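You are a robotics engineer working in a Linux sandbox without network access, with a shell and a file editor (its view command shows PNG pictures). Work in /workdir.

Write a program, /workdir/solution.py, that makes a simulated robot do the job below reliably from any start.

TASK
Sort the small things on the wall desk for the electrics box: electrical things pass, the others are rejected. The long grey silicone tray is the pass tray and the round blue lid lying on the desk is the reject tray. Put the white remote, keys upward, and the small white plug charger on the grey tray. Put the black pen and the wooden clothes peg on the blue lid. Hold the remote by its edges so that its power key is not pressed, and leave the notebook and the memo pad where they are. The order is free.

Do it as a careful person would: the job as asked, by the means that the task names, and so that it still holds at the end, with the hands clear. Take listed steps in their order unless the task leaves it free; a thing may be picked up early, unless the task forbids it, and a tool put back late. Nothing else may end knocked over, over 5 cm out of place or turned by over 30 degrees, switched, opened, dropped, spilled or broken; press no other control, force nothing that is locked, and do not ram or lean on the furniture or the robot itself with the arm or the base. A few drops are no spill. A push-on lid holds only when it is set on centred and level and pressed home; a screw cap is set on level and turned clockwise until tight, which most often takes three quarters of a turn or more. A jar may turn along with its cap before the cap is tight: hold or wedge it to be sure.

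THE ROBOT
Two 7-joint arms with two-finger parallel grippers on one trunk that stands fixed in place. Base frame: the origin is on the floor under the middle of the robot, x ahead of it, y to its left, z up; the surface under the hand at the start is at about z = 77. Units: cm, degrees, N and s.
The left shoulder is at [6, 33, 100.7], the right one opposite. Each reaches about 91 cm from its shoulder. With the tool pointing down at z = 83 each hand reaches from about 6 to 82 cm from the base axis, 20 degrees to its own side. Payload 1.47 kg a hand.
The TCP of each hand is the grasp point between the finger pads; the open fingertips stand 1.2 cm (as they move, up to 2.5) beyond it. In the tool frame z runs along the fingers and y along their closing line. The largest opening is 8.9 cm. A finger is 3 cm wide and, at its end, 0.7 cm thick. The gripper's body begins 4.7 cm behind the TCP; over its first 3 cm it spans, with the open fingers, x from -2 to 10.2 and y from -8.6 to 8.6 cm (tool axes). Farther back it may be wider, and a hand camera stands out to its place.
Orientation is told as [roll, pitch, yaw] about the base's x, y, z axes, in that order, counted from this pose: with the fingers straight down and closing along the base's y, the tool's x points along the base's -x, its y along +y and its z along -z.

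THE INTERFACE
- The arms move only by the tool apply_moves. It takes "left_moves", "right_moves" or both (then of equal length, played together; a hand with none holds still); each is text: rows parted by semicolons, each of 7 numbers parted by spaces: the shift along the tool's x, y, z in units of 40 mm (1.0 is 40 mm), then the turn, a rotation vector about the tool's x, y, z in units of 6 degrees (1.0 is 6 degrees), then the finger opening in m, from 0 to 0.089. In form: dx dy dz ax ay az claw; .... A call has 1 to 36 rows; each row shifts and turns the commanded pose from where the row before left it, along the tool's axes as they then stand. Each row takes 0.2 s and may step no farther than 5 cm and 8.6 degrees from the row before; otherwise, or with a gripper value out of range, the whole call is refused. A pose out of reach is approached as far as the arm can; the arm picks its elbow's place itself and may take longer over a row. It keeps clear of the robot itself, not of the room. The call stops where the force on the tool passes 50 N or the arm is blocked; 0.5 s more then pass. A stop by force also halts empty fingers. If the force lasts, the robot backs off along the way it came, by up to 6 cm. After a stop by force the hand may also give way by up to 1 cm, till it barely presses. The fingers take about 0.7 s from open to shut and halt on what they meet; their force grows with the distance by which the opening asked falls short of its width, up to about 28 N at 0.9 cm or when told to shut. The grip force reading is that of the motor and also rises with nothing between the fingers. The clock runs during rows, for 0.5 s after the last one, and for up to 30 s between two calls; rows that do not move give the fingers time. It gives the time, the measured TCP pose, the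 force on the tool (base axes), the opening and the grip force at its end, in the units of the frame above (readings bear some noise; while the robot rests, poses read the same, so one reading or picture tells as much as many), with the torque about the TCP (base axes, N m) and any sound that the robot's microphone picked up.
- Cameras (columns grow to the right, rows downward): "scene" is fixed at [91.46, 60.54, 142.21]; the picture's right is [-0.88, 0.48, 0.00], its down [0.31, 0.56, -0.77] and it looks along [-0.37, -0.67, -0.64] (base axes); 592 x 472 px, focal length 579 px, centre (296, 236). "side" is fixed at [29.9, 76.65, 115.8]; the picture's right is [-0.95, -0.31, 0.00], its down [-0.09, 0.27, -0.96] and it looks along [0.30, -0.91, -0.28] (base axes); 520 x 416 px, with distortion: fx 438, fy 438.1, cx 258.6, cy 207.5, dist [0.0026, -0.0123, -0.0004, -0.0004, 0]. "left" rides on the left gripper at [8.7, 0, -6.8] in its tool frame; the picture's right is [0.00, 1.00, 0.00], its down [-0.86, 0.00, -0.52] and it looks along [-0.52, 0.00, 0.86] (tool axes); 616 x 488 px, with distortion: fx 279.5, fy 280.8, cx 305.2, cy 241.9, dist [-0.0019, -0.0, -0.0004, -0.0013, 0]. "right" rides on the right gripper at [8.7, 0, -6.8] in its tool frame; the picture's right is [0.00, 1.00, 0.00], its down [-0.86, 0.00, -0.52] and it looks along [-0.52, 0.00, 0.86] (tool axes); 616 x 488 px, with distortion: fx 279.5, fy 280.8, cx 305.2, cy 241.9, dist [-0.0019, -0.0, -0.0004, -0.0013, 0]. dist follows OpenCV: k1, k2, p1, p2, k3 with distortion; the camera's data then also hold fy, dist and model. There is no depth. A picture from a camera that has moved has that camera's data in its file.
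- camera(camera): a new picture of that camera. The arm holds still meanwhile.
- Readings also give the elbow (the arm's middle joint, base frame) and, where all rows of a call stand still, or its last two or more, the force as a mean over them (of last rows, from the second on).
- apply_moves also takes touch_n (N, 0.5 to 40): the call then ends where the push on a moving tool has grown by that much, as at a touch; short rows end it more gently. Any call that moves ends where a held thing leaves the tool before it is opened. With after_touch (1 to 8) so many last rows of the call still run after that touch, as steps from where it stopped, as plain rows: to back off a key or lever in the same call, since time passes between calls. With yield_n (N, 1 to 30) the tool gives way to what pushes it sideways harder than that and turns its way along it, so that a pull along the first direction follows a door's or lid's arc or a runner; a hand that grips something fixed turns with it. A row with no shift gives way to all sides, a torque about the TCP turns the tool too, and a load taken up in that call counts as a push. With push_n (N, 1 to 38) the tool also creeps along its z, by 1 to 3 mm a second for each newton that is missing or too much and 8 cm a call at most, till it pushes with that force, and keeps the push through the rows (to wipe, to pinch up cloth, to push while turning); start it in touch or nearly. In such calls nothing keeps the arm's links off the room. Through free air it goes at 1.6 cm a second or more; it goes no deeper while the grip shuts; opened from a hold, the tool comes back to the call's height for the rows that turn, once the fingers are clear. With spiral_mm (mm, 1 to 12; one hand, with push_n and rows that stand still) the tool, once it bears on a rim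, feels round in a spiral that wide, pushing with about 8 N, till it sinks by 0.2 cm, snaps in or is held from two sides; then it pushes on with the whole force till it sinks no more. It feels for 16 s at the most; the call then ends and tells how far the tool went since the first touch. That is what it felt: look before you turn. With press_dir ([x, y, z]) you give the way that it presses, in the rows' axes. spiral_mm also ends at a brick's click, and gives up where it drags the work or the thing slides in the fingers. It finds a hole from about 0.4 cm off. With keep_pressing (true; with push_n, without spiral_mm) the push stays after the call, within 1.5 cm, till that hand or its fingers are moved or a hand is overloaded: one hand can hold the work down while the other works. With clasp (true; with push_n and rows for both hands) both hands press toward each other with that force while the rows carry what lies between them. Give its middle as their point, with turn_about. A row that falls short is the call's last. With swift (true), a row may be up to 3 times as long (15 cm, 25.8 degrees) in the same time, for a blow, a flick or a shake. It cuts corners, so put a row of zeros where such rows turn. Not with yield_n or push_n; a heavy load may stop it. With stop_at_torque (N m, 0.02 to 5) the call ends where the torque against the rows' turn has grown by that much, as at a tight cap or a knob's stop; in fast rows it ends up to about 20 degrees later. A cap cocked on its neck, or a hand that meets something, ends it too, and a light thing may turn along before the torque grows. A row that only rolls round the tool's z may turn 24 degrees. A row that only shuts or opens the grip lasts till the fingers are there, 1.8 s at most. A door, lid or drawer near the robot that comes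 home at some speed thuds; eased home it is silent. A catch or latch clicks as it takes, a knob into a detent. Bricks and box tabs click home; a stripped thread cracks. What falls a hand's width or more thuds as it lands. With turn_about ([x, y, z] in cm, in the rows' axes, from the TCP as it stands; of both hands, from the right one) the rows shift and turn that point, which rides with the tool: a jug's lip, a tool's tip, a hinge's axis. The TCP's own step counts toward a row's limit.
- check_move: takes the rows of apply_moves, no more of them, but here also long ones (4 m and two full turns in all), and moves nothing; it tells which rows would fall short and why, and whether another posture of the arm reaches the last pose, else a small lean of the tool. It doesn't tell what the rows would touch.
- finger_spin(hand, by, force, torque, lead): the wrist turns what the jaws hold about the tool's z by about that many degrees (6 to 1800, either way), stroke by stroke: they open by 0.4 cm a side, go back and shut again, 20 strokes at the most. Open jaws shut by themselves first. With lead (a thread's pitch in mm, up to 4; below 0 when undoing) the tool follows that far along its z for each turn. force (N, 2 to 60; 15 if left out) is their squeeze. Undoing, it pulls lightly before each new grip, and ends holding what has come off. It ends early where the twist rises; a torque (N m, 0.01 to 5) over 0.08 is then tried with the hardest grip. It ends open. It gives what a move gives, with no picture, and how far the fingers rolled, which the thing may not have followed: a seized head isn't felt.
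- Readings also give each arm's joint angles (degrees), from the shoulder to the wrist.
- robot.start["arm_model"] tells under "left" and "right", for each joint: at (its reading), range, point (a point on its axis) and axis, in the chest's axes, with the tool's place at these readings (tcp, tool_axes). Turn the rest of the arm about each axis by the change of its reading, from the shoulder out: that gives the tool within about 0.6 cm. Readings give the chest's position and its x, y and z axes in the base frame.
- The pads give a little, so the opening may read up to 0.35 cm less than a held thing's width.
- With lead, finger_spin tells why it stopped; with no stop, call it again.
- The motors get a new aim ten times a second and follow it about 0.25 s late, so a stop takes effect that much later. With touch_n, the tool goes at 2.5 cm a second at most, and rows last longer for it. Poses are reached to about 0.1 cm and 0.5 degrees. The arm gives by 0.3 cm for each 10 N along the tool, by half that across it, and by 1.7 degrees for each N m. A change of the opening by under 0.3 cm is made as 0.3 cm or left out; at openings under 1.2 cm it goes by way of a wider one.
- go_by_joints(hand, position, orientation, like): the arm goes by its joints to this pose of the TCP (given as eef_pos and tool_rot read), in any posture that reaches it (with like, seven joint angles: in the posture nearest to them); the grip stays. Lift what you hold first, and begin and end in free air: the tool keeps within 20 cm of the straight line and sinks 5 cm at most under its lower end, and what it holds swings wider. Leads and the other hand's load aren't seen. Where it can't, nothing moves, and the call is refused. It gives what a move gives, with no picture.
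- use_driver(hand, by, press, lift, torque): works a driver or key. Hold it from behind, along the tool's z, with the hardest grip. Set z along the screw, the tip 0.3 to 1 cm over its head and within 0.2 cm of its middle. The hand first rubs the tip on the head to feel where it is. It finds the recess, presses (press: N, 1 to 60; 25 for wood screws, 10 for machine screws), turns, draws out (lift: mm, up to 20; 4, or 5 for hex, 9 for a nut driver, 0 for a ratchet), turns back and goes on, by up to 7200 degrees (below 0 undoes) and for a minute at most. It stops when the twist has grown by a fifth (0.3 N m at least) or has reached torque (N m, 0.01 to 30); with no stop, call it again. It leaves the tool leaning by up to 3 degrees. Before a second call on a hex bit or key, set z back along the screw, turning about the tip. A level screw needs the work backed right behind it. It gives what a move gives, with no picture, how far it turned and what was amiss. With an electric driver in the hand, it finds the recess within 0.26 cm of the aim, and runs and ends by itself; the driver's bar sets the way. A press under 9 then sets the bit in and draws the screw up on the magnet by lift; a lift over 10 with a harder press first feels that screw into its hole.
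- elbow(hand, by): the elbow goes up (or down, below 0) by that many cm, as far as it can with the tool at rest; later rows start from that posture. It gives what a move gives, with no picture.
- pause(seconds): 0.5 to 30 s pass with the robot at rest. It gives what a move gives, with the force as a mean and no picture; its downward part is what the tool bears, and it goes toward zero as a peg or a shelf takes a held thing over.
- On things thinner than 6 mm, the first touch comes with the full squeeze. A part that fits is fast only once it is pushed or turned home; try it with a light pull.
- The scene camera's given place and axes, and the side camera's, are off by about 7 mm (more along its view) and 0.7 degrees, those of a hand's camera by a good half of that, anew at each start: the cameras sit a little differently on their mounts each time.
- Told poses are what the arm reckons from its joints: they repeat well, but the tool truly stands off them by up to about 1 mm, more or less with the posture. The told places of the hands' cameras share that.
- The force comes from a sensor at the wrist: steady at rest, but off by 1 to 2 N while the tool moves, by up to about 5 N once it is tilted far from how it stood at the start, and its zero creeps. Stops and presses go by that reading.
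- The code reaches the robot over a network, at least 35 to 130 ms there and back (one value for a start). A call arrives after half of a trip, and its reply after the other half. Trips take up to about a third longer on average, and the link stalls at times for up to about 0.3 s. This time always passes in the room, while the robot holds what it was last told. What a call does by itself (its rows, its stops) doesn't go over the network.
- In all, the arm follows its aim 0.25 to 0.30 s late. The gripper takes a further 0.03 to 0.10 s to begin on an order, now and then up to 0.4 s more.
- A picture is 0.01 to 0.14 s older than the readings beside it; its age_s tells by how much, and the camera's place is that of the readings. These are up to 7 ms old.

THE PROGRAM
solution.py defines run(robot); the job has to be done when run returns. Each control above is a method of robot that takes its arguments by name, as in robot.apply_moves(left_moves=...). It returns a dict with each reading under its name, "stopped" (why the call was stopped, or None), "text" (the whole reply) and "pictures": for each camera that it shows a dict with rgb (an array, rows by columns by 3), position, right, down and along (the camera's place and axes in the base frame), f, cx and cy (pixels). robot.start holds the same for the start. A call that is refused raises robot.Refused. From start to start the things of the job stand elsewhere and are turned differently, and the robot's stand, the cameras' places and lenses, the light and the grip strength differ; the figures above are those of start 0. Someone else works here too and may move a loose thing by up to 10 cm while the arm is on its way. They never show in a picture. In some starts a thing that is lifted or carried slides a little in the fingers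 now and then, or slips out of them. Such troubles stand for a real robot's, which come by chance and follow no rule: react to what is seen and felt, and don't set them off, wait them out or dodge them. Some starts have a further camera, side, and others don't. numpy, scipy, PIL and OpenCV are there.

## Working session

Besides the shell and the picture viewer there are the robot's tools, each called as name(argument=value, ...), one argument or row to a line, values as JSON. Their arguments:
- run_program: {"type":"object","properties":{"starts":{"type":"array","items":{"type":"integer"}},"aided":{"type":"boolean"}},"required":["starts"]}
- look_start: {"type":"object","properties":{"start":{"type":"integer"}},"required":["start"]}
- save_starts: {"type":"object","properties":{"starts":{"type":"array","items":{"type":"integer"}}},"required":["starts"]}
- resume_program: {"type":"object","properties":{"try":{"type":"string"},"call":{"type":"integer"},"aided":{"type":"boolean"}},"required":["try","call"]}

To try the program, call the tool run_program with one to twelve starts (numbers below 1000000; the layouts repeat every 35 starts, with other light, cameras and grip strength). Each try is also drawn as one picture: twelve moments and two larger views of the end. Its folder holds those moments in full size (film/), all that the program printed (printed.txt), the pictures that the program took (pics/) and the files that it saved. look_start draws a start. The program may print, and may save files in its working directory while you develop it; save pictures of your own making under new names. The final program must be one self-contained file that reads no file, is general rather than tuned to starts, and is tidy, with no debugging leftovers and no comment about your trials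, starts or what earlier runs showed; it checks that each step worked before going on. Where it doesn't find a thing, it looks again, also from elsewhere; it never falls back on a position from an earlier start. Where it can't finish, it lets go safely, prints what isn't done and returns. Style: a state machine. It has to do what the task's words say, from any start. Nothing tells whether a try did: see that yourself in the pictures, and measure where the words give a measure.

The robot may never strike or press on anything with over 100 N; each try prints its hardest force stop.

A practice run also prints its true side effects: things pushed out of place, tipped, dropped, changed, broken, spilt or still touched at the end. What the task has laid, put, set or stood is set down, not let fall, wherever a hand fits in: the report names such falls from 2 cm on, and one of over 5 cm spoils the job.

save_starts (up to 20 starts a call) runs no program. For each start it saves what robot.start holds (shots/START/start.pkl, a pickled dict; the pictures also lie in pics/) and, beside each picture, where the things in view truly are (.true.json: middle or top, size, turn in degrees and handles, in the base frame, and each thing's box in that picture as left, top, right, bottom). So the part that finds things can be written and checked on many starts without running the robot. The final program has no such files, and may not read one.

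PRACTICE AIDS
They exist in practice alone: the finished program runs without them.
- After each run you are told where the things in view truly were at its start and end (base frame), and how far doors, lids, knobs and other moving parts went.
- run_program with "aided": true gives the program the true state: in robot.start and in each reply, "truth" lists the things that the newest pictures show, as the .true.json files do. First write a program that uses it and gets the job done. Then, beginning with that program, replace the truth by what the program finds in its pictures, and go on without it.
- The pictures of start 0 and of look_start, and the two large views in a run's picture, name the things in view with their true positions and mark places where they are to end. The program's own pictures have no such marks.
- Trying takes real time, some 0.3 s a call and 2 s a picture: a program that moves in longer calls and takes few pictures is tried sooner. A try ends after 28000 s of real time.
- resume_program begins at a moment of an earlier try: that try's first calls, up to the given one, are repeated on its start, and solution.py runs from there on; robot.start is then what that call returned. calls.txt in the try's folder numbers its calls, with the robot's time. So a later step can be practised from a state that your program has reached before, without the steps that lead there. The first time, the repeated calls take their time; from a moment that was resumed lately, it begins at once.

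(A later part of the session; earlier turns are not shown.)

```bash
cd /workdir && ls && wc -l src/*.py dev/*.py && cat build.sh && cat src/a_model.py
```

```text
build.sh
dev
pics
runs
shots
solution.py
src
start0
   335 src/a_model.py
   386 src/b_vision.py
   291 src/c_plan.py
   104 src/d_hand.py
   330 src/e_job.py
   310 dev/a_model_v1.py
    24 dev/again.py
   209 dev/b_vision_v1.py
    36 dev/base.py
    38 dev/c1.py
   240 dev/c_plan_v1.py
    71 dev/d_hand_v1.py
    10 dev/data.py
    12 dev/dset.py
    98 dev/exp1.py
    20 dev/fp.py
    26 dev/geo.py
    14 dev/gs.py
    12 dev/gsr.py
    10 dev/lk.py
    36 dev/m1.py
     7 dev/m2.py
    18 dev/mkset.py
    14 dev/mont.py
    19 dev/moves.py
    19 dev/pg.py
    23 dev/pg2.py
     9 dev/pg3.py
    49 dev/replay.py
    30 dev/rp.py
     9 dev/s1.py
    20 dev/s2.py
    17 dev/s3.py
     7 dev/s4.py
   697 dev/sol_exp1.py
    53 dev/spy.py
    18 dev/st1.py
     9 dev/t1.py
    14 dev/t2.py
    19 dev/t3.py
    13 dev/t4.py
    10 dev/t5.py
    12 dev/t6.py
    18 dev/tab.py
    27 dev/tp.py
    13 dev/tp2.py
    22 dev/v2.py
    18 dev/v3.py
    22 dev/v4.py
    19 dev/v5.py
    23 dev/v6.py
    33 dev/v7.py
    29 dev/v8.py
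    49 dev/vt.py
  3971 total
#!/bin/sh
cd /workdir/src
if [ "$1" = final ]; then cat a_model.py b_vision.py c_plan.py d_hand.py e_job.py > ../solution.py
else cat a_model.py b_vision.py c_plan.py d_hand.py e_job.py ../dev/spy.py > ../solution.py; fi
cd /tmp && python -c "
import runpy;runpy.run_path('/workdir/solution.py')" && echo built
"""Sort the small things on the wall desk onto the pass tray and the reject lid.

Things are found by fitting their outlines to camera pictures, grasps are chosen
by a search over hand tilts against a model of the room, and a state machine
checks each step.  Lengths are in cm, angles in degrees, all in the base frame.
"""
import functools
import itertools
from collections import Counter
from dataclasses import dataclass, replace
from enum import Enum, auto

import cv2
import numpy as np
from scipy.spatial.transform import Rotation

# ---------------------------------------------------------------- the job

GOALS = {"pen": "lid", "peg": "lid", "remote": "tray", "charger": "tray"}
HANDS = ("left", "right")

DESK_Z = 77.0
DESK_DEPTH = 45.0
SHELF_Z = 131.0
SHELF_DEPTH = 24.0


@dataclass(frozen=True)
class Looks:
    """Colours are logarithmic: brightness, blue less red, green less both."""
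    tint: tuple               # its colour less that of the desk
    leeway: tuple             # how far that may be off
    contrast: tuple           # weights by which it stands out from its ground by 1 or more
    needs: tuple              # least clearness of its outline, its faintest side and its marks
    hints: tuple              # the same of its outline and its marks, where it is expected
    marks: tuple = ()         # x, z and y of a spot, and the y on each side where it is not
    glossy: bool = False      # a highlight may cover half its width
    skin: float = 0.0         # its colour may show no deeper than that within its outline


@dataclass(frozen=True)
class Shape:
    """A flat-lying thing as a block with rounded corners."""
    length: float
    width: float
    height: float
    looks: Looks = None
    corner: float = 0.1
    bevel: float = 0.0        # how far its rounded edges lie below its top
    floor: float = 0.0        # height of the inner floor, if it has a rim
    rim: float = 0.0          # width of that rim
    prongs: float = 0.0       # length of what stands out ahead of the block


KEY = tuple((x, 2.1, y, -1.6, 1.6) for x in (-0.9, -0.1) for y in (-0.4, 0.4))
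NOTCH = tuple((x, 0.9, y, -0.58, 0.58) for x in (-3.0, -2.5, -2.0) for y in (-0.17, 0.17))
PRONGS = tuple((x, 1.2, side * y, side * 0.3, side * 1.5)
               for x in (2.8, 3.2, 3.6) for y in (0.78, 0.9, 1.02) for side in (-1, 1))

BLUE = Looks((-0.2, 1.25, -0.12), (0.5, 0.4, 0.1), (0, 2, 0), (0.55, 0.2, 0), (0.4, 0))
SILICONE = Looks((0.25, 0.33, 0.02), (0.4, 0.15, 0.05), (0, 5.5, 0), (0.57, -1, 0), (0.4, 0))
COVER = Looks((0.45, 0.2, 0.05), (0.45, 0.12, 0.05), (1.7, 4, 9), (0.58, 0, 0), (0.4, 0))
PAPER = Looks((0.62, 0.13, 0.06), (0.4, 0.09, 0.04), (8, 0, 5), (0.68, 0.25, 0), (0.6, 0))
KEYED = Looks((0.65, 0.3, 0.02), (0.5, 0.14, 0.04), (4, 2, -1.3), (0.68, 0.1, 0.55), (0.5, 0.5), KEY)
PRONGED = Looks((0.6, 0.31, 0.02), (0.45, 0.13, 0.04), (3, 1.5, -1), (0.8, 0.55, 0.08), (0.52, 0),
                PRONGS)
BLACK = Looks((-0.9, 0.28, 0), (0.7, 0.25, 0.08), (-1.6, -1.4, 0), (0.74, 0.4, 0), (0.55, 0),
              glossy=True)
WOOD = Looks((0.17, -0.12, 0.07), (0.5, 0.17, 0.05), (0.3, -3, 14), (0.6, 0.2, 0.3), (0.45, 0.2),
             NOTCH, skin=0.2)

SHAPES = {
    "lid": Shape(14.5, 14.5, 0.9, BLUE, corner=7.25, bevel=0.1),
    "tray": Shape(29.6, 14.0, 1.2, SILICONE, floor=0.6, rim=0.9),
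    "notebook": Shape(27.0, 19.0, 1.2, COVER),
    "memo": Shape(12.5, 9.0, 0.8, PAPER),
    "remote": Shape(15.0, 4.8, 1.9, KEYED, corner=0.7, bevel=0.25),
    "charger": Shape(4.5, 3.6, 2.4, PRONGED, corner=0.5, bevel=0.25, prongs=1.7),
    "pen": Shape(12.8, 1.0, 1.0, BLACK, bevel=0.35),
    "peg": Shape(7.2, 1.45, 1.0, WOOD),
}
TUMBLED = {
    "charger": [Shape(4.5, 2.4, 3.6, replace(PRONGED, needs=(0.8, 0.6, 0)), 0.3, 0.4, prongs=1.7)],
    "peg": [Shape(7.2, 1.0, 1.3, replace(WOOD, needs=(0.72, 0.45, 0), hints=(0.5, 0), marks=()))],
}
SUPPORTS = ("lid", "tray", "notebook", "memo")
TUB = Shape(14.4, 14.4, 13.5, corner=7.2)

# ---------------------------------------------------------------- geometry

FINGERS_DOWN = np.diag([1.0, -1.0, -1.0])
READING_ZERO = np.diag([-1.0, 1.0, -1.0])
UP = np.array([0.0, 0.0, 1.0])


def heading(yaw):
    """The level unit vector (x, y) for a yaw."""
    yaw = np.radians(yaw)
    return np.stack([np.cos(yaw), np.sin(yaw)], -1)


def bearing(vector):
    return np.degrees(np.arctan2(vector[..., 1], vector[..., 0]))


def wrap(angle, period=360.0):
    return (angle + period / 2) % period - period / 2


def turned(points, yaw):
    """Points (x, y) turned about the vertical."""
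    return points[..., :1] * heading(yaw) + points[..., 1:2] * heading(yaw + 90)


def with_z(points, z):
    z = np.broadcast_to(z, points.shape[:-1])
    return np.concatenate([points, z[..., None]], -1)


def grid(*values):
    """All combinations of the given values, one a row."""
    return np.stack(np.meshgrid(*values, indexing="ij"), -1).reshape(-1, len(values)).astype(float)


def span(limit, step):
    """Values from -limit to limit."""
    count = int(round(limit / step))
    return np.arange(-count, count + 1) * step


def tool_axes(poses):
    """The tool's axes as columns.  A pose is x, y, z, yaw, pitch, roll: the yaw
    points to the hand's camera, and a pitch swings the fingers that way."""
    poses = np.asarray(poses, float)
    angles = (poses[..., [3, 5, 4]] * [1, 1, -1]).reshape(-1, 3)
    axes = Rotation.from_euler("ZXY", angles, degrees=True).as_matrix() @ FINGERS_DOWN
    return axes.reshape(poses.shape[:-1] + (3, 3))


def carried(points, poses):
    """Tool-frame points in the base frame, for one pose or many."""
    return points @ np.swapaxes(tool_axes(poses), -1, -2) + poses[..., None, :3]


def shifted(poses, shift):
    poses = np.array(poses, float)
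    poses[..., :3] += shift
    return poses


def backed(poses, distance):
    """The pose drawn back along the fingers."""
    return shifted(poses, -distance * tool_axes(poses)[..., 2])


@dataclass(frozen=True)
class Thing:
    """Where a thing lies: its middle, its underside and the way its head points."""
    name: str
    shape: Shape
    xy: np.ndarray
    z: float
    yaw: float
    error: float              # how far from there it may be

    @property
    def top(self):
        return self.z + self.shape.height

    @property
    def seat(self):
        """The height at which other things rest on it."""
        return self.z + (self.shape.floor or self.shape.height)

    def local(self, points):
        return turned(points[..., :2] - self.xy, -self.yaw)

    def distance(self, points):
        """Level distance of points from the outline, negative inside."""
        shape = self.shape
        half = np.array([shape.length + shape.prongs, shape.width]) / 2 - shape.corner
        beyond = np.abs(self.local(points) - [shape.prongs / 2, 0]) - half
        return (np.linalg.norm(np.maximum(beyond, 0), axis=-1)
                + np.minimum(beyond.max(-1), 0) - shape.corner)

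    def footprint(self):
        return self.xy + turned(footprint(self.shape), self.yaw)


def footprint(shape):
    """Points over a thing's underside, in its own frame."""
    ends = -shape.length / 2, shape.length / 2 + shape.prongs
    return grid(np.linspace(*ends, 2 + int(shape.length)), np.linspace(-0.5, 0.5, 3) * shape.width)


@dataclass(frozen=True)
class Wall:
    """The line where the desk meets the wall; the yaw points into the wall."""
    yaw: float
    offset: float

    def distance(self, points):
        return self.offset - points[..., :2] @ heading(self.yaw)


class Room:
    """What is known of the desk and the things on it."""

    def __init__(self):
        self.wall = None
        self.things = {}
        self.fallen = set()

    def others(self, name):
        return [thing for thing in self.things.values() if thing.name != name]

    def support(self, name, xy):
        """The height on which the named thing rests at that place."""
        below = SUPPORTS[:SUPPORTS.index(name)] if name in SUPPORTS else SUPPORTS
        height = np.full(xy.shape[:-1], DESK_Z)
        if name == "memo" or name in GOALS:
            for thing in self.others(name):
                if thing.name in below:
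                    height = np.where(thing.distance(xy) < 0, np.maximum(height, thing.seat), height)
        return height

    def clearance(self, points, radii=0.0, ignore=None):
        """For each set of balls, the least level distance to anything as high as they."""
        radii = np.broadcast_to(radii, points.shape[:-1])
        low = points[..., 2] - radii
        to_wall = self.wall.distance(points)
        room = to_wall - np.where(points[..., 2] + radii > SHELF_Z, SHELF_DEPTH, 0)
        room[low < DESK_Z] = -1.0
        for thing in self.others(ignore):
            near = low < thing.top
            gap = thing.distance(points[near])
            if thing.shape.rim:
                over_floor = low[near] > thing.z + thing.shape.floor
                gap = np.where(over_floor, np.maximum(gap, -gap - thing.shape.rim), gap)
            room[near] = np.minimum(room[near], gap)
        return (room - radii).min(-1)


# ---------------------------------------------------------------- the hand

WIDE_OPEN = 8.9
FINGER_HALF = 1.5
LINK = 5.5                    # the links on which the fingers swing
WRIST_BACK, WRIST_ASIDE, WRIST_RADIUS = 24.7, 7.6, 8.0
ARM_LENGTH = 64.85            # from the shoulder to the wrist, stretched
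WRIST_LIMIT = 160.0
CAMERA_PLACE = np.array([8.7, 0.0, -6.8])
CAMERA_AIM = np.array([-0.52, 0.0, 0.854])
REST = np.array([22.0, 0.0, 5.0])     # from its shoulder to where an idle hand waits
REST_RADIUS = 12.0                    # the room that it takes up there


def link_angle(gap):
    return np.arcsin((gap / 2 - 0.9) / LINK)


def finger_reach(gap):
    """How far the fingertips stand beyond the tool's point at an opening."""
    return 1.2 + LINK * (np.cos(link_angle(gap)) - np.cos(link_angle(WIDE_OPEN)))


def finger_points(gap):
    """Points on both fingers, in the tool frame."""
    across = np.linspace(-FINGER_HALF, FINGER_HALF, 5)
    profile = [(0, 0), (0.7, 0), (0, -0.8), (0.75, -0.8), (0, -1.7), (1.35, -1.7), (1.4, -3.2)]
    return np.array([(x, side * (gap / 2 + y), finger_reach(gap) + z)
                     for x in across for side in (-1, 1) for y, z in profile])


def body_points(gap):
    """The corners of the knuckles, the housing, the camera and the flange."""
    swing = link_angle(gap) + np.radians(23)
    knuckle = 4.07 + 5.2 * np.sin(swing), -9.9 + 5.2 * np.cos(swing)
    quarter = [(0.8, *knuckle), (1.5, gap / 2 + 2.0, finger_reach(gap) - 5.0), (2.0, 0, -4.7),
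               (2.0, 4.6, -4.7), (1.8, 5.3, -6.0), (2.4, 5.2, -10.0), (3.0, 4.6, -15.0),
               (1.2, 5.5, -17.5), (2.7, 2.7, -22.0), (2.7, 2.7, -29.0), (3.8, 0, -29.0)]
    half = [(-5.6, 1.8, -8.2), (-5.6, 1.8, -13.0), (10.3, 1.6, -6.3), (11.0, 1.6, -9.5),
            (7.2, 1.6, -7.0)]
    half += [(side * x, y, z) for x, y, z in quarter for side in (-1, 1)]
    return np.array([(x, side * y, z) for x, y, z in half for side in (-1, 1)])


class Arm:
    """What one arm can reach, and the room that its hand takes up."""

    def __init__(self, name, start):
        model = start["arm_model"][name]
        self.name = name
        self.shoulder = (np.array(start["chest position"])
                         + np.array(model["point"][0]) @ np.array(start["chest axes"]))
        self.neighbour = self.shoulder * [1, -1, 1] + REST + [3, 0, -4]
        self.wrist_sign = -np.sign(np.dot(model["axis"][6], model["tool_axes"][2]))

    def wrist(self, poses):
        """Where the wrist stands when it is as near to the shoulder as it can be."""
        along = tool_axes(poses)[..., 2]
        hub = poses[..., :3] - WRIST_BACK * along
        aside = self.shoulder - hub
        aside -= along * np.sum(aside * along, -1, keepdims=True)
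        return hub + WRIST_ASIDE * aside / np.linalg.norm(aside, axis=-1, keepdims=True)

    def slack(self, poses):
        """How much farther the arm could stretch at these poses."""
        return ARM_LENGTH - np.linalg.norm(self.wrist(poses) - self.shoulder, axis=-1)

    def twist(self, poses):
        """How far the hand is turned from the middle of its wrist's range."""
        return poses[..., 3] - bearing(poses[..., :3] - self.shoulder)

    def unwound(self, poses, near=0.0):
        """The same poses, with the yaw counted so that the twist is nearest to `near`."""
        poses = np.array(poses, float)
        poses[..., 3] -= 360 * np.round((self.twist(poses) - near) / 360)
        return poses

    def clearance(self, room, poses, gap, ignore=None):
        """The least room between the hand and the desk, its things or the idle hand."""
        least = room.clearance(carried(finger_points(gap), poses), 0.0, ignore)
        for points, radius in ((carried(body_points(gap), poses), 0.3),
                               (self.wrist(poses)[..., None, :], WRIST_RADIUS)):
            away = points - self.neighbour
            away = np.maximum(np.linalg.norm(away[..., :2], axis=-1) - REST_RADIUS, -away[..., 2])
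            least = np.min([least, room.clearance(points, radius), away.min(-1) - radius], 0)
        return least

    def strain(self, poses):
        """A cost for poses near the arm's limits; infinite beyond them."""
        slack, twist = self.slack(poses), np.abs(self.twist(poses))
        cost = 0.5 * np.maximum(3.0 - slack, 0) ** 2 + 0.02 * np.maximum(twist - 90, 0)
        return np.where((slack > 0.3) & (twist < WRIST_LIMIT), cost, np.inf)
```

```bash
cd /workdir && cat src/b_vision.py
```

```text
# ---------------------------------------------------------------- seeing

COLOUR_AXES = np.float32([[1 / 3, 1 / 3, 1 / 3], [-1, 0, 1], [-0.5, 1, -0.5]])
MOUNT_SHIFTS = grid(span(1.2, 0.1), span(1.2, 0.1), span(2.2, 0.2))
HOUSING_SLOPE = 0.72          # from there down a hand's camera sees its own housing
SIDE_PROBES = 8
COARSEST = 0.4                # the largest pixel on the desk that is of any use
FINE_ENOUGH = 0.25            # and the largest by which things are told apart
FARTHEST_MOVE = 12.0          # a thing that has left its place is first looked for so near


def pick(image, columns, rows):
    return cv2.remap(image, np.ascontiguousarray(columns), np.ascontiguousarray(rows),
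                     cv2.INTER_LINEAR, borderValue=(np.nan,) * 4)


def average(values, unseen=0.0):
    """The mean along the last axis, with a stand-in for what can't be seen."""
    return np.nan_to_num(values, nan=unseen).mean(-1)


class View:
    """A picture in log colours; what can't be seen in it is not a number."""

    def __init__(self, picture):
        self.lens = np.array([[picture["f"], 0, picture["cx"]],
                              [0, picture.get("fy", picture["f"]), picture["cy"]], [0, 0, 1]])
        self.axes = np.array([picture["right"], picture["down"], picture["along"]])
        self.position = np.array(picture["position"], float)
        self.desk_colour = None
        rgb = cv2.undistort(picture["rgb"], self.lens, np.array(picture.get("dist", [0.0] * 5)))
        rgb = cv2.GaussianBlur(rgb.astype(np.float32), (0, 0), 1.0)
        self.logs = np.log(rgb + 8) @ COLOUR_AXES.T
        self.glare = rgb.min(-1) > 245
        self.logs[:2] = self.logs[-2:] = self.logs[:, :2] = self.logs[:, -2:] = np.nan

    def pixels(self, points):
        image = (points - self.position) @ (self.lens @ self.axes).T
        return (image[..., :2] / np.maximum(image[..., 2:], 0.5)).astype(np.float32)

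    def hide(self, points):
        """Blanks out the convex body with these corners."""
        points = points[(points - self.position) @ self.axes[2] > 0.5]
        if len(points):
            mask = np.zeros(self.logs.shape[:2], np.uint8)
            cv2.fillConvexPoly(mask, cv2.convexHull(self.pixels(points).astype(np.int32)), 1)
            self.logs[cv2.dilate(mask, np.ones((7, 7))) > 0] = np.nan

    def colours(self, points):
        pixels = self.pixels(points).reshape(-1, points.shape[-2], 2)
        return pick(self.logs, pixels[..., 0], pixels[..., 1]).reshape(points.shape)

    def grain(self, xy):
        """The size of a pixel at those points on the desk."""
        way = with_z(xy, DESK_Z) - self.position
        return np.sum(way ** 2, -1) / np.abs(way[..., 2]) / self.lens[0, 0]

    def desk_points(self, wall, step):
        """The points of a grid over the desk that show well."""
        xy = self.position[:2] + grid(span(75, step), span(75, step))
        height, width = self.logs.shape[:2]
        columns, rows = np.clip(self.pixels(with_z(xy, DESK_Z + 1)), 0, [width - 1, height - 1]).T
        keep = np.isfinite(self.logs[rows.astype(int), columns.astype(int), 0])
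        if wall:
            keep &= np.abs(wall.distance(xy) - DESK_DEPTH / 2) < DESK_DEPTH / 2
        return xy[keep & (self.grain(xy) < COARSEST)]


class Mount:
    """Learns from the outlines of its own fingers how a hand's camera truly sits."""

    def __init__(self):
        self.evidence = -0.01 * np.sum((MOUNT_SHIFTS * [1, 1, 0.5]) ** 2, 1)

    def view(self, picture, pose, gap):
        """The picture from the camera's true place, with the fingers blanked out."""
        view = View(picture)
        tip = np.array([0, gap / 2, finger_reach(gap)])
        outline = tip + [(1.5, 0.8, -1.5), (1.5, 0.7, 0), (1.5, 0, 0), (-1.5, 0, 0), (-1.5, 0, -3)]
        links = np.vstack([tip + grid((-1.6, 1.6), (0.3, 2.3), (-3.4,)),
                           grid((-1.6, 1.6), (0.5, 7.0), (-6.5,))])
        finger = finger_points(gap)
        mirrors = np.array([[1, 1, 1], [1, -1, 1]])
        if gap > 5.5:
            for mirror in mirrors:
                self.weigh(view, carried(outline * mirror, pose))
        view.position += MOUNT_SHIFTS[self.evidence.argmax()] @ view.axes
        for mirror, part in itertools.product(mirrors, (finger[finger[:, 1] > 0], links)):
            view.hide(carried(part * mirror, pose))
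        view.logs[int(view.lens[1, 2] + HOUSING_SLOPE * view.lens[1, 1]):] = np.nan
        return view

    def weigh(self, view, corners):
        for start, end in zip(corners, corners[1:]):
            along = view.pixels(end) - view.pixels(start)
            across = along[::-1] * np.float32([2, -2]) / np.linalg.norm(along)
            edge = np.linspace(start, end, 7)[1:-1] - (MOUNT_SHIFTS @ view.axes)[:, None]
            one, other = (pick(view.logs, *np.moveaxis(view.pixels(edge) + step, -1, 0))
                          for step in (across, -across))
            self.evidence += average(np.tanh(np.linalg.norm((one - other) * [3, 1.2, 1.4], axis=-1)))


@dataclass(frozen=True)
class Sighting:
    thing: Thing
    outline: float            # how clear the part of its outline is that shows
    faintest: float           # the same for its least clear side
    marks: float
    shown: float              # the share of its outline that shows
    whole: bool               # some of each side shows

    @property
    def merit(self):
        return self.outline + 0.3 * self.faintest + 0.5 * self.marks + 0.2 * self.shown

    @property
    def clear(self):
        """Whether all that shows of its outline is as it should be."""
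        outline, faintest, _ = self.thing.shape.looks.needs
        return self.outline > outline and self.faintest > faintest

    @property
    def sure(self):
        return self.merit > 1.23 and self.marks >= 2 * self.thing.shape.looks.needs[2]

    def convinces(self, expected):
        """Less is asked of a thing that is seen where it was expected."""
        looks = self.thing.shape.looks
        if expected:
            outline, marks = looks.hints
            return self.shown > 0.55 and self.outline > outline and self.marks >= marks
        return self.clear and self.whole and self.shown > 0.7 and self.marks >= looks.needs[2]


class Finder:
    """Fits one shape to one view.  A place is x, y, z and yaw."""

    def __init__(self, view, room, name, shape):
        self.view, self.room, self.name, self.shape = view, room, name, shape
        self.reach = float(np.clip(0.25 * shape.width, 0.55, 1.4))
        self.round = 2 * shape.corner >= shape.width
        self.turn = 0.0 if self.round else np.degrees(2 / np.hypot(shape.length, shape.width))
        self.outline = self.rim()
        likeness = np.ones(view.logs.shape[:2], np.float32)
        if view.desk_colour is not None:
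            off = view.logs - np.float32(view.desk_colour + shape.looks.tint)
            likeness = 1 / (1 + (0.5 * np.sum((off / np.float32(shape.looks.leeway)) ** 2, -1)) ** 2)
        contrast = view.logs @ np.float32(shape.looks.contrast)
        self.image = np.dstack([contrast, likeness, view.logs[..., 0],
                                np.where(view.glare, np.float32(np.nan), contrast)])

    def sample(self, places, points):
        """Contrast, likeness, brightness and contrast out of glare at points of the
        shape, for each place."""
        lens = self.view.lens @ self.view.axes
        along = heading(places[:, 3])
        columns = [along @ lens[:, :2].T, along @ [lens[:, 1], -lens[:, 0]],
                   np.broadcast_to(lens[:, 2], (len(places), 3)),
                   (places[:, :3] - self.view.position) @ lens.T]
        matrices = np.stack(columns, -1).swapaxes(0, 1).astype(np.float32)
        u, v, w = matrices @ np.vstack([points.T, np.ones(len(points))]).astype(np.float32)
        w = np.maximum(w, 0.5)
        return pick(self.image, u / w, v / w)

    def rim(self):
        """Points round the shape's outline, side by side, and the way out at each."""
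        half = np.array([self.shape.length, self.shape.width]) / 2
        along = np.linspace(-1, 1, 2 * SIDE_PROBES + 1)[1::2]
        box = half * np.vstack([turned(grid([1], along), yaw) for yaw in (0, 90, 180, 270)])
        core = np.clip(box, self.shape.corner - half, half - self.shape.corner)
        outward = (box - core) / np.linalg.norm(box - core, axis=1, keepdims=True)
        return core + self.shape.corner * outward, outward

    def steps(self, places, reach, strictness):
        """How clearly the shape's edge shows at each point of its outline, from -1 to 1.
        With strictness, an edge counts only as far as the colour within is right."""
        shape, (edge, outward) = self.shape, self.outline
        top, outside = shape.height - shape.bevel, edge + reach * outward
        rings = [with_z(outside, top), with_z(outside, shape.bevel)]
        for inset in filter(None, (min(reach, 0.28 * shape.width), shape.looks.skin)):
            core = np.array([shape.length, shape.width]) / 2 - inset
            rings.append(with_z(np.clip(edge - inset * outward, -core, core), top))
        if shape.looks.glossy:
            rings.append(rings[2] * [1, -1, 1])
        high, low, *insides = np.split(self.sample(places, np.vstack(rings)), len(rings), axis=1)
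        camera = turned(self.view.position[:2] - places[:, :2], -places[:, 3])
        facing = camera @ outward.T > np.sum(edge * outward, 1)
        ground = np.where(facing, low[..., 3], high[..., 3])
        return np.max([np.tanh(inside[..., 0] - ground) * (1 - strictness * (1 - inside[..., 1]))
                       for inside in insides], 0)

    def marks(self, places):
        """How clearly the shape's marks show, from 0 to 1, at each place."""
        points = [(x, y, z) for x, z, *across in self.shape.looks.marks for y in across]
        if not points:
            return np.zeros(len(places))
        values = self.sample(places, np.array(points))[..., 2].reshape(len(places), -1, 3)
        return average(np.tanh(np.abs(values[..., 0] - np.median(values, -1)) / 0.3), 0.05)

    def seeds(self, xy):
        """The most promising places on a coarse grid, apart from each other."""
        if not len(xy):
            return []
        count = 1 if self.round else int(180 / (1.3 * self.reach * self.turn))
        points = np.repeat(with_z(xy, self.room.support(self.name, xy)), count, 0)
        places = np.column_stack([points, np.tile(np.arange(count) * 180 / count, len(xy))])
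        scores = [average(self.steps(part, self.reach, 1.0), 0.3)
                  for part in np.array_split(places, len(places) // 4000 + 1)]
        seeds = []
        for place in places[np.argsort(-np.concatenate(scores))[:600]]:
            if len(seeds) < 10 and all(np.linalg.norm(place[:2] - seed[:2]) > 2.5 * self.reach
                                       or abs(wrap(place[3] - seed[3], 180)) > 40 for seed in seeds):
                seeds.append(place)
        return seeds

    def fit(self, place):
        """The sighting at the best place near this one."""
        grain = self.view.grain(place[:2])
        moves = grid(span(1, 0.5), span(1, 0.5), [0], np.unique(self.turn * span(1, 0.5)))
        for step in self.reach * 0.6 ** np.arange(7):
            places = place + step * moves
            steps = self.steps(places, max(step, 2 * grain, 0.2), 0.3)
            place = places[average(steps, 0.55).argmax()]
            place[2] = self.room.support(self.name, place[:2])
        both = place + [[0, 0, 0, 0], [0, 0, 0, 180]]
        marks = self.marks(both)
        place = both[marks.argmax()]
        sides = self.steps(place[None], max(2.5 * grain, 0.35), 0.6).reshape(4, -1)
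        counts, sums = np.isfinite(sides).sum(1), np.nansum(sides, 1)
        shown = max(counts.sum(), 1) / sides.size
        faintest = np.min(sums / np.maximum(counts, 1), where=counts > 2, initial=1.0)
        error = 3 * grain + 4 * (1 - shown) ** 2
        return Sighting(Thing(self.name, self.shape, place[:2], place[2], place[3], error),
                        sums.sum() / sides.size / shown, faintest, marks.max(), shown,
                        counts.min() > 2)


def wall_steps(view, lines, pivot, reach):
    """How clearly the brown desk gives way to the grey wall at points along each of
    the lines (yaw, offset), and the grain there."""
    inward, along = heading(lines[:, :1]), heading(lines[:, :1] + 90)
    xy = lines[:, 1:, None] * inward + (along @ pivot + span(50, 2.5))[..., None] * along
    grain = view.grain(xy)
    reach = np.clip(2.5 * grain, reach, 2.0)[..., None]
    desk, foot, wall = (view.colours(with_z(xy + beyond * inward, DESK_Z))[..., 1]
                        for beyond in (-reach, reach, reach + 3))
    steps = np.tanh((np.minimum(foot, wall) - desk) / 0.25)
    return np.where(grain < 1.0, np.maximum(steps, -0.2), np.nan), grain


def find_tub(view, room):
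    """The tall white tub, by the blue band round its foot, or None."""
    xy = view.desk_points(room.wall, 1.0)
    xy = xy[room.things["lid"].distance(xy) > 0]
    if not len(xy):
        return None
    around = heading(bearing(view.position[:2] - xy)[:, None] + span(50, 10))
    desk, band, low, high = (view.colours(with_z(xy[:, None] + radius * around, DESK_Z + z))[..., 1]
                             for radius, z in ((7.4, 0), (6.2, 1.5), (6.4, 4.2), (6.6, 8)))
    scores = average(np.tanh(np.minimum((band - np.fmax(low, high)) / 0.3, (low - desk) / 0.1)))
    if scores.max() < 0.42:
        return None
    middle = xy[scores > scores.max() - 0.05].mean(0)
    return Thing("tub", TUB, middle, DESK_Z, 0.0, 4 * view.grain(middle))


def corners(thing):
    """Points whose hull holds a thing."""
    shape = thing.shape
    if 2 * shape.corner >= shape.width:
        outline = thing.xy + shape.corner * heading(np.arange(0, 360, 20))
    else:
        outline = thing.footprint()
    return np.vstack([with_z(outline, thing.z), with_z(outline, thing.top)])


class Sight:
    """Keeps the room up to date from the cameras' pictures."""

    def __init__(self, room):
        self.room = room
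        self.samples = {name: np.empty((0, 5)) for name in HANDS}
        self.pivot = self.lines = self.line_evidence = None

    def orient(self, views, fixed_views):
        """Finds the lid, and in the hands' views the wall behind it.  Tells whether it has."""
        lids = []
        for view in views + fixed_views:
            finder = Finder(view, self.room, "lid", SHAPES["lid"])
            fits = [finder.fit(place) for place in finder.seeds(view.desk_points(None, 1.8))]
            lids += [fit.thing for fit in fits if fit.outline > 0.8 and fit.shown > 0.55]
        if not lids:
            return False
        lid = min(lids, key=lambda thing: thing.error)
        lines = grid(bearing(lid.xy) + span(90, 2), np.arange(6, DESK_DEPTH - 8))
        lines[:, 1] += heading(lines[:, 0]) @ lid.xy
        evidence = sum(np.nansum(wall_steps(view, lines, lid.xy, 1.5)[0], 1) for view in views)
        if evidence.max() < 10:
            return False
        self.room.things["lid"] = lid
        self.room.wall = Wall(*lines[evidence.argmax()])
        self.pivot = lid.xy
        self.lines = grid(self.room.wall.yaw + span(4, 0.2),
                          self.room.wall.distance(lid.xy) + span(3, 0.1))
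        self.lines[:, 1] += heading(self.lines[:, 0]) @ lid.xy
        self.line_evidence = np.zeros(len(self.lines))
        return True

    def take_bearings(self, camera, view):
        """Refines the wall and the tub, and samples the desk's colour."""
        room = self.room
        steps, grain = wall_steps(view, self.lines, self.pivot, 0.25)
        seen = np.isfinite(steps).mean(0) > 0.9
        self.line_evidence += np.nansum((steps / grain ** 2)[:, seen], 1)
        if self.line_evidence.any():
            room.wall = Wall(*self.lines[self.line_evidence.argmax()])
        tub = find_tub(view, room)
        if tub:
            self.accept(tub)
        if "tub" in room.things:
            view.hide(corners(room.things["tub"]))
        xy = view.desk_points(room.wall, 2.0)
        if len(xy):
            samples = np.hstack([xy, view.colours(with_z(xy, DESK_Z))])
            self.samples[camera] = np.vstack([self.samples[camera], samples])

    def desk_colour(self, camera):
        """The colour of the bare desk in a camera's pictures, or None."""
        samples = self.samples[camera]
        for thing in self.room.things.values():
            samples = samples[thing.distance(samples) > 1.5]
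        return np.nanmedian(samples[:, 2:], 0) if len(samples) > 20 else None

    def study(self, camera, view, names, sought):
        """Tells which of the named things a view shows.  Those that are sought, or
        gone from their place, are looked for all over it."""
        self.take_bearings(camera, view)
        seen = set()
        for name in names:
            view.desk_colour = self.desk_colour(camera)
            shapes = [SHAPES[name]] + (TUMBLED.get(name, []) if name in self.room.fallen else [])
            found = [pair for shape in shapes for pair in self.candidates(view, name, shape, sought)]
            if found:
                self.accept(max(found, key=lambda pair: pair[0])[1])
                seen.add(name)
        return seen

    def accept(self, thing):
        known = self.room.things.get(thing.name)
        if (known is None or thing.error < max(1.3 * known.error, 0.45)
                or np.linalg.norm(thing.xy - known.xy) > 1.5 * (thing.error + known.error)):
            self.room.things[thing.name] = thing

    def candidates(self, view, name, shape, sought):
        """Where a thing of this shape may lie, each with its merit."""
        finder, known = Finder(view, self.room, name, shape), self.room.things.get(name)
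        fits, search = [], name in sought
        if known and known.error < 2 and view.grain(known.xy) < FINE_ENOUGH:
            fit = finder.fit(np.array([*known.xy, known.z, known.yaw]))
            if fit.shown > 0.25:
                fits.append(fit)
                search = not fit.clear or (search and not fit.convinces(True))
        if search:
            xy = view.desk_points(self.room.wall, 1.3 * finder.reach)
            fits += [finder.fit(place) for place in finder.seeds(xy[view.grain(xy) < FINE_ENOUGH])]
        for fit in fits:
            off = np.linalg.norm(fit.thing.xy - known.xy) if known else np.inf
            expected = known is not None and off < known.error + 1.0 and known.error < 2
            within = known is None or off < FARTHEST_MOVE + 2 * known.error
            if within and fit.convinces(expected) and self.plausible(fit, off):
                yield fit.merit + 0.15 * expected, fit.thing

    def plausible(self, fit, off):
        """Rules out the parts, edges and shadows of other things."""
        thing = fit.thing
        axis = thing.xy + span(0.45, 0.09)[:, None] * thing.shape.length * heading(thing.yaw)
        for other in self.room.others(thing.name):
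            if other.name not in SUPPORTS and thing.name in GOALS and other.distance(thing.xy) < 0:
                return False
            edge = other.shape.rim / 2
            beside = np.abs(other.distance(axis) + edge) < edge + 0.8 + min(other.error, 1.0)
            if thing.shape.width < 2 and off > 1.5 and beside.mean() > 0.65 and not fit.sure:
                return False
        return True
```

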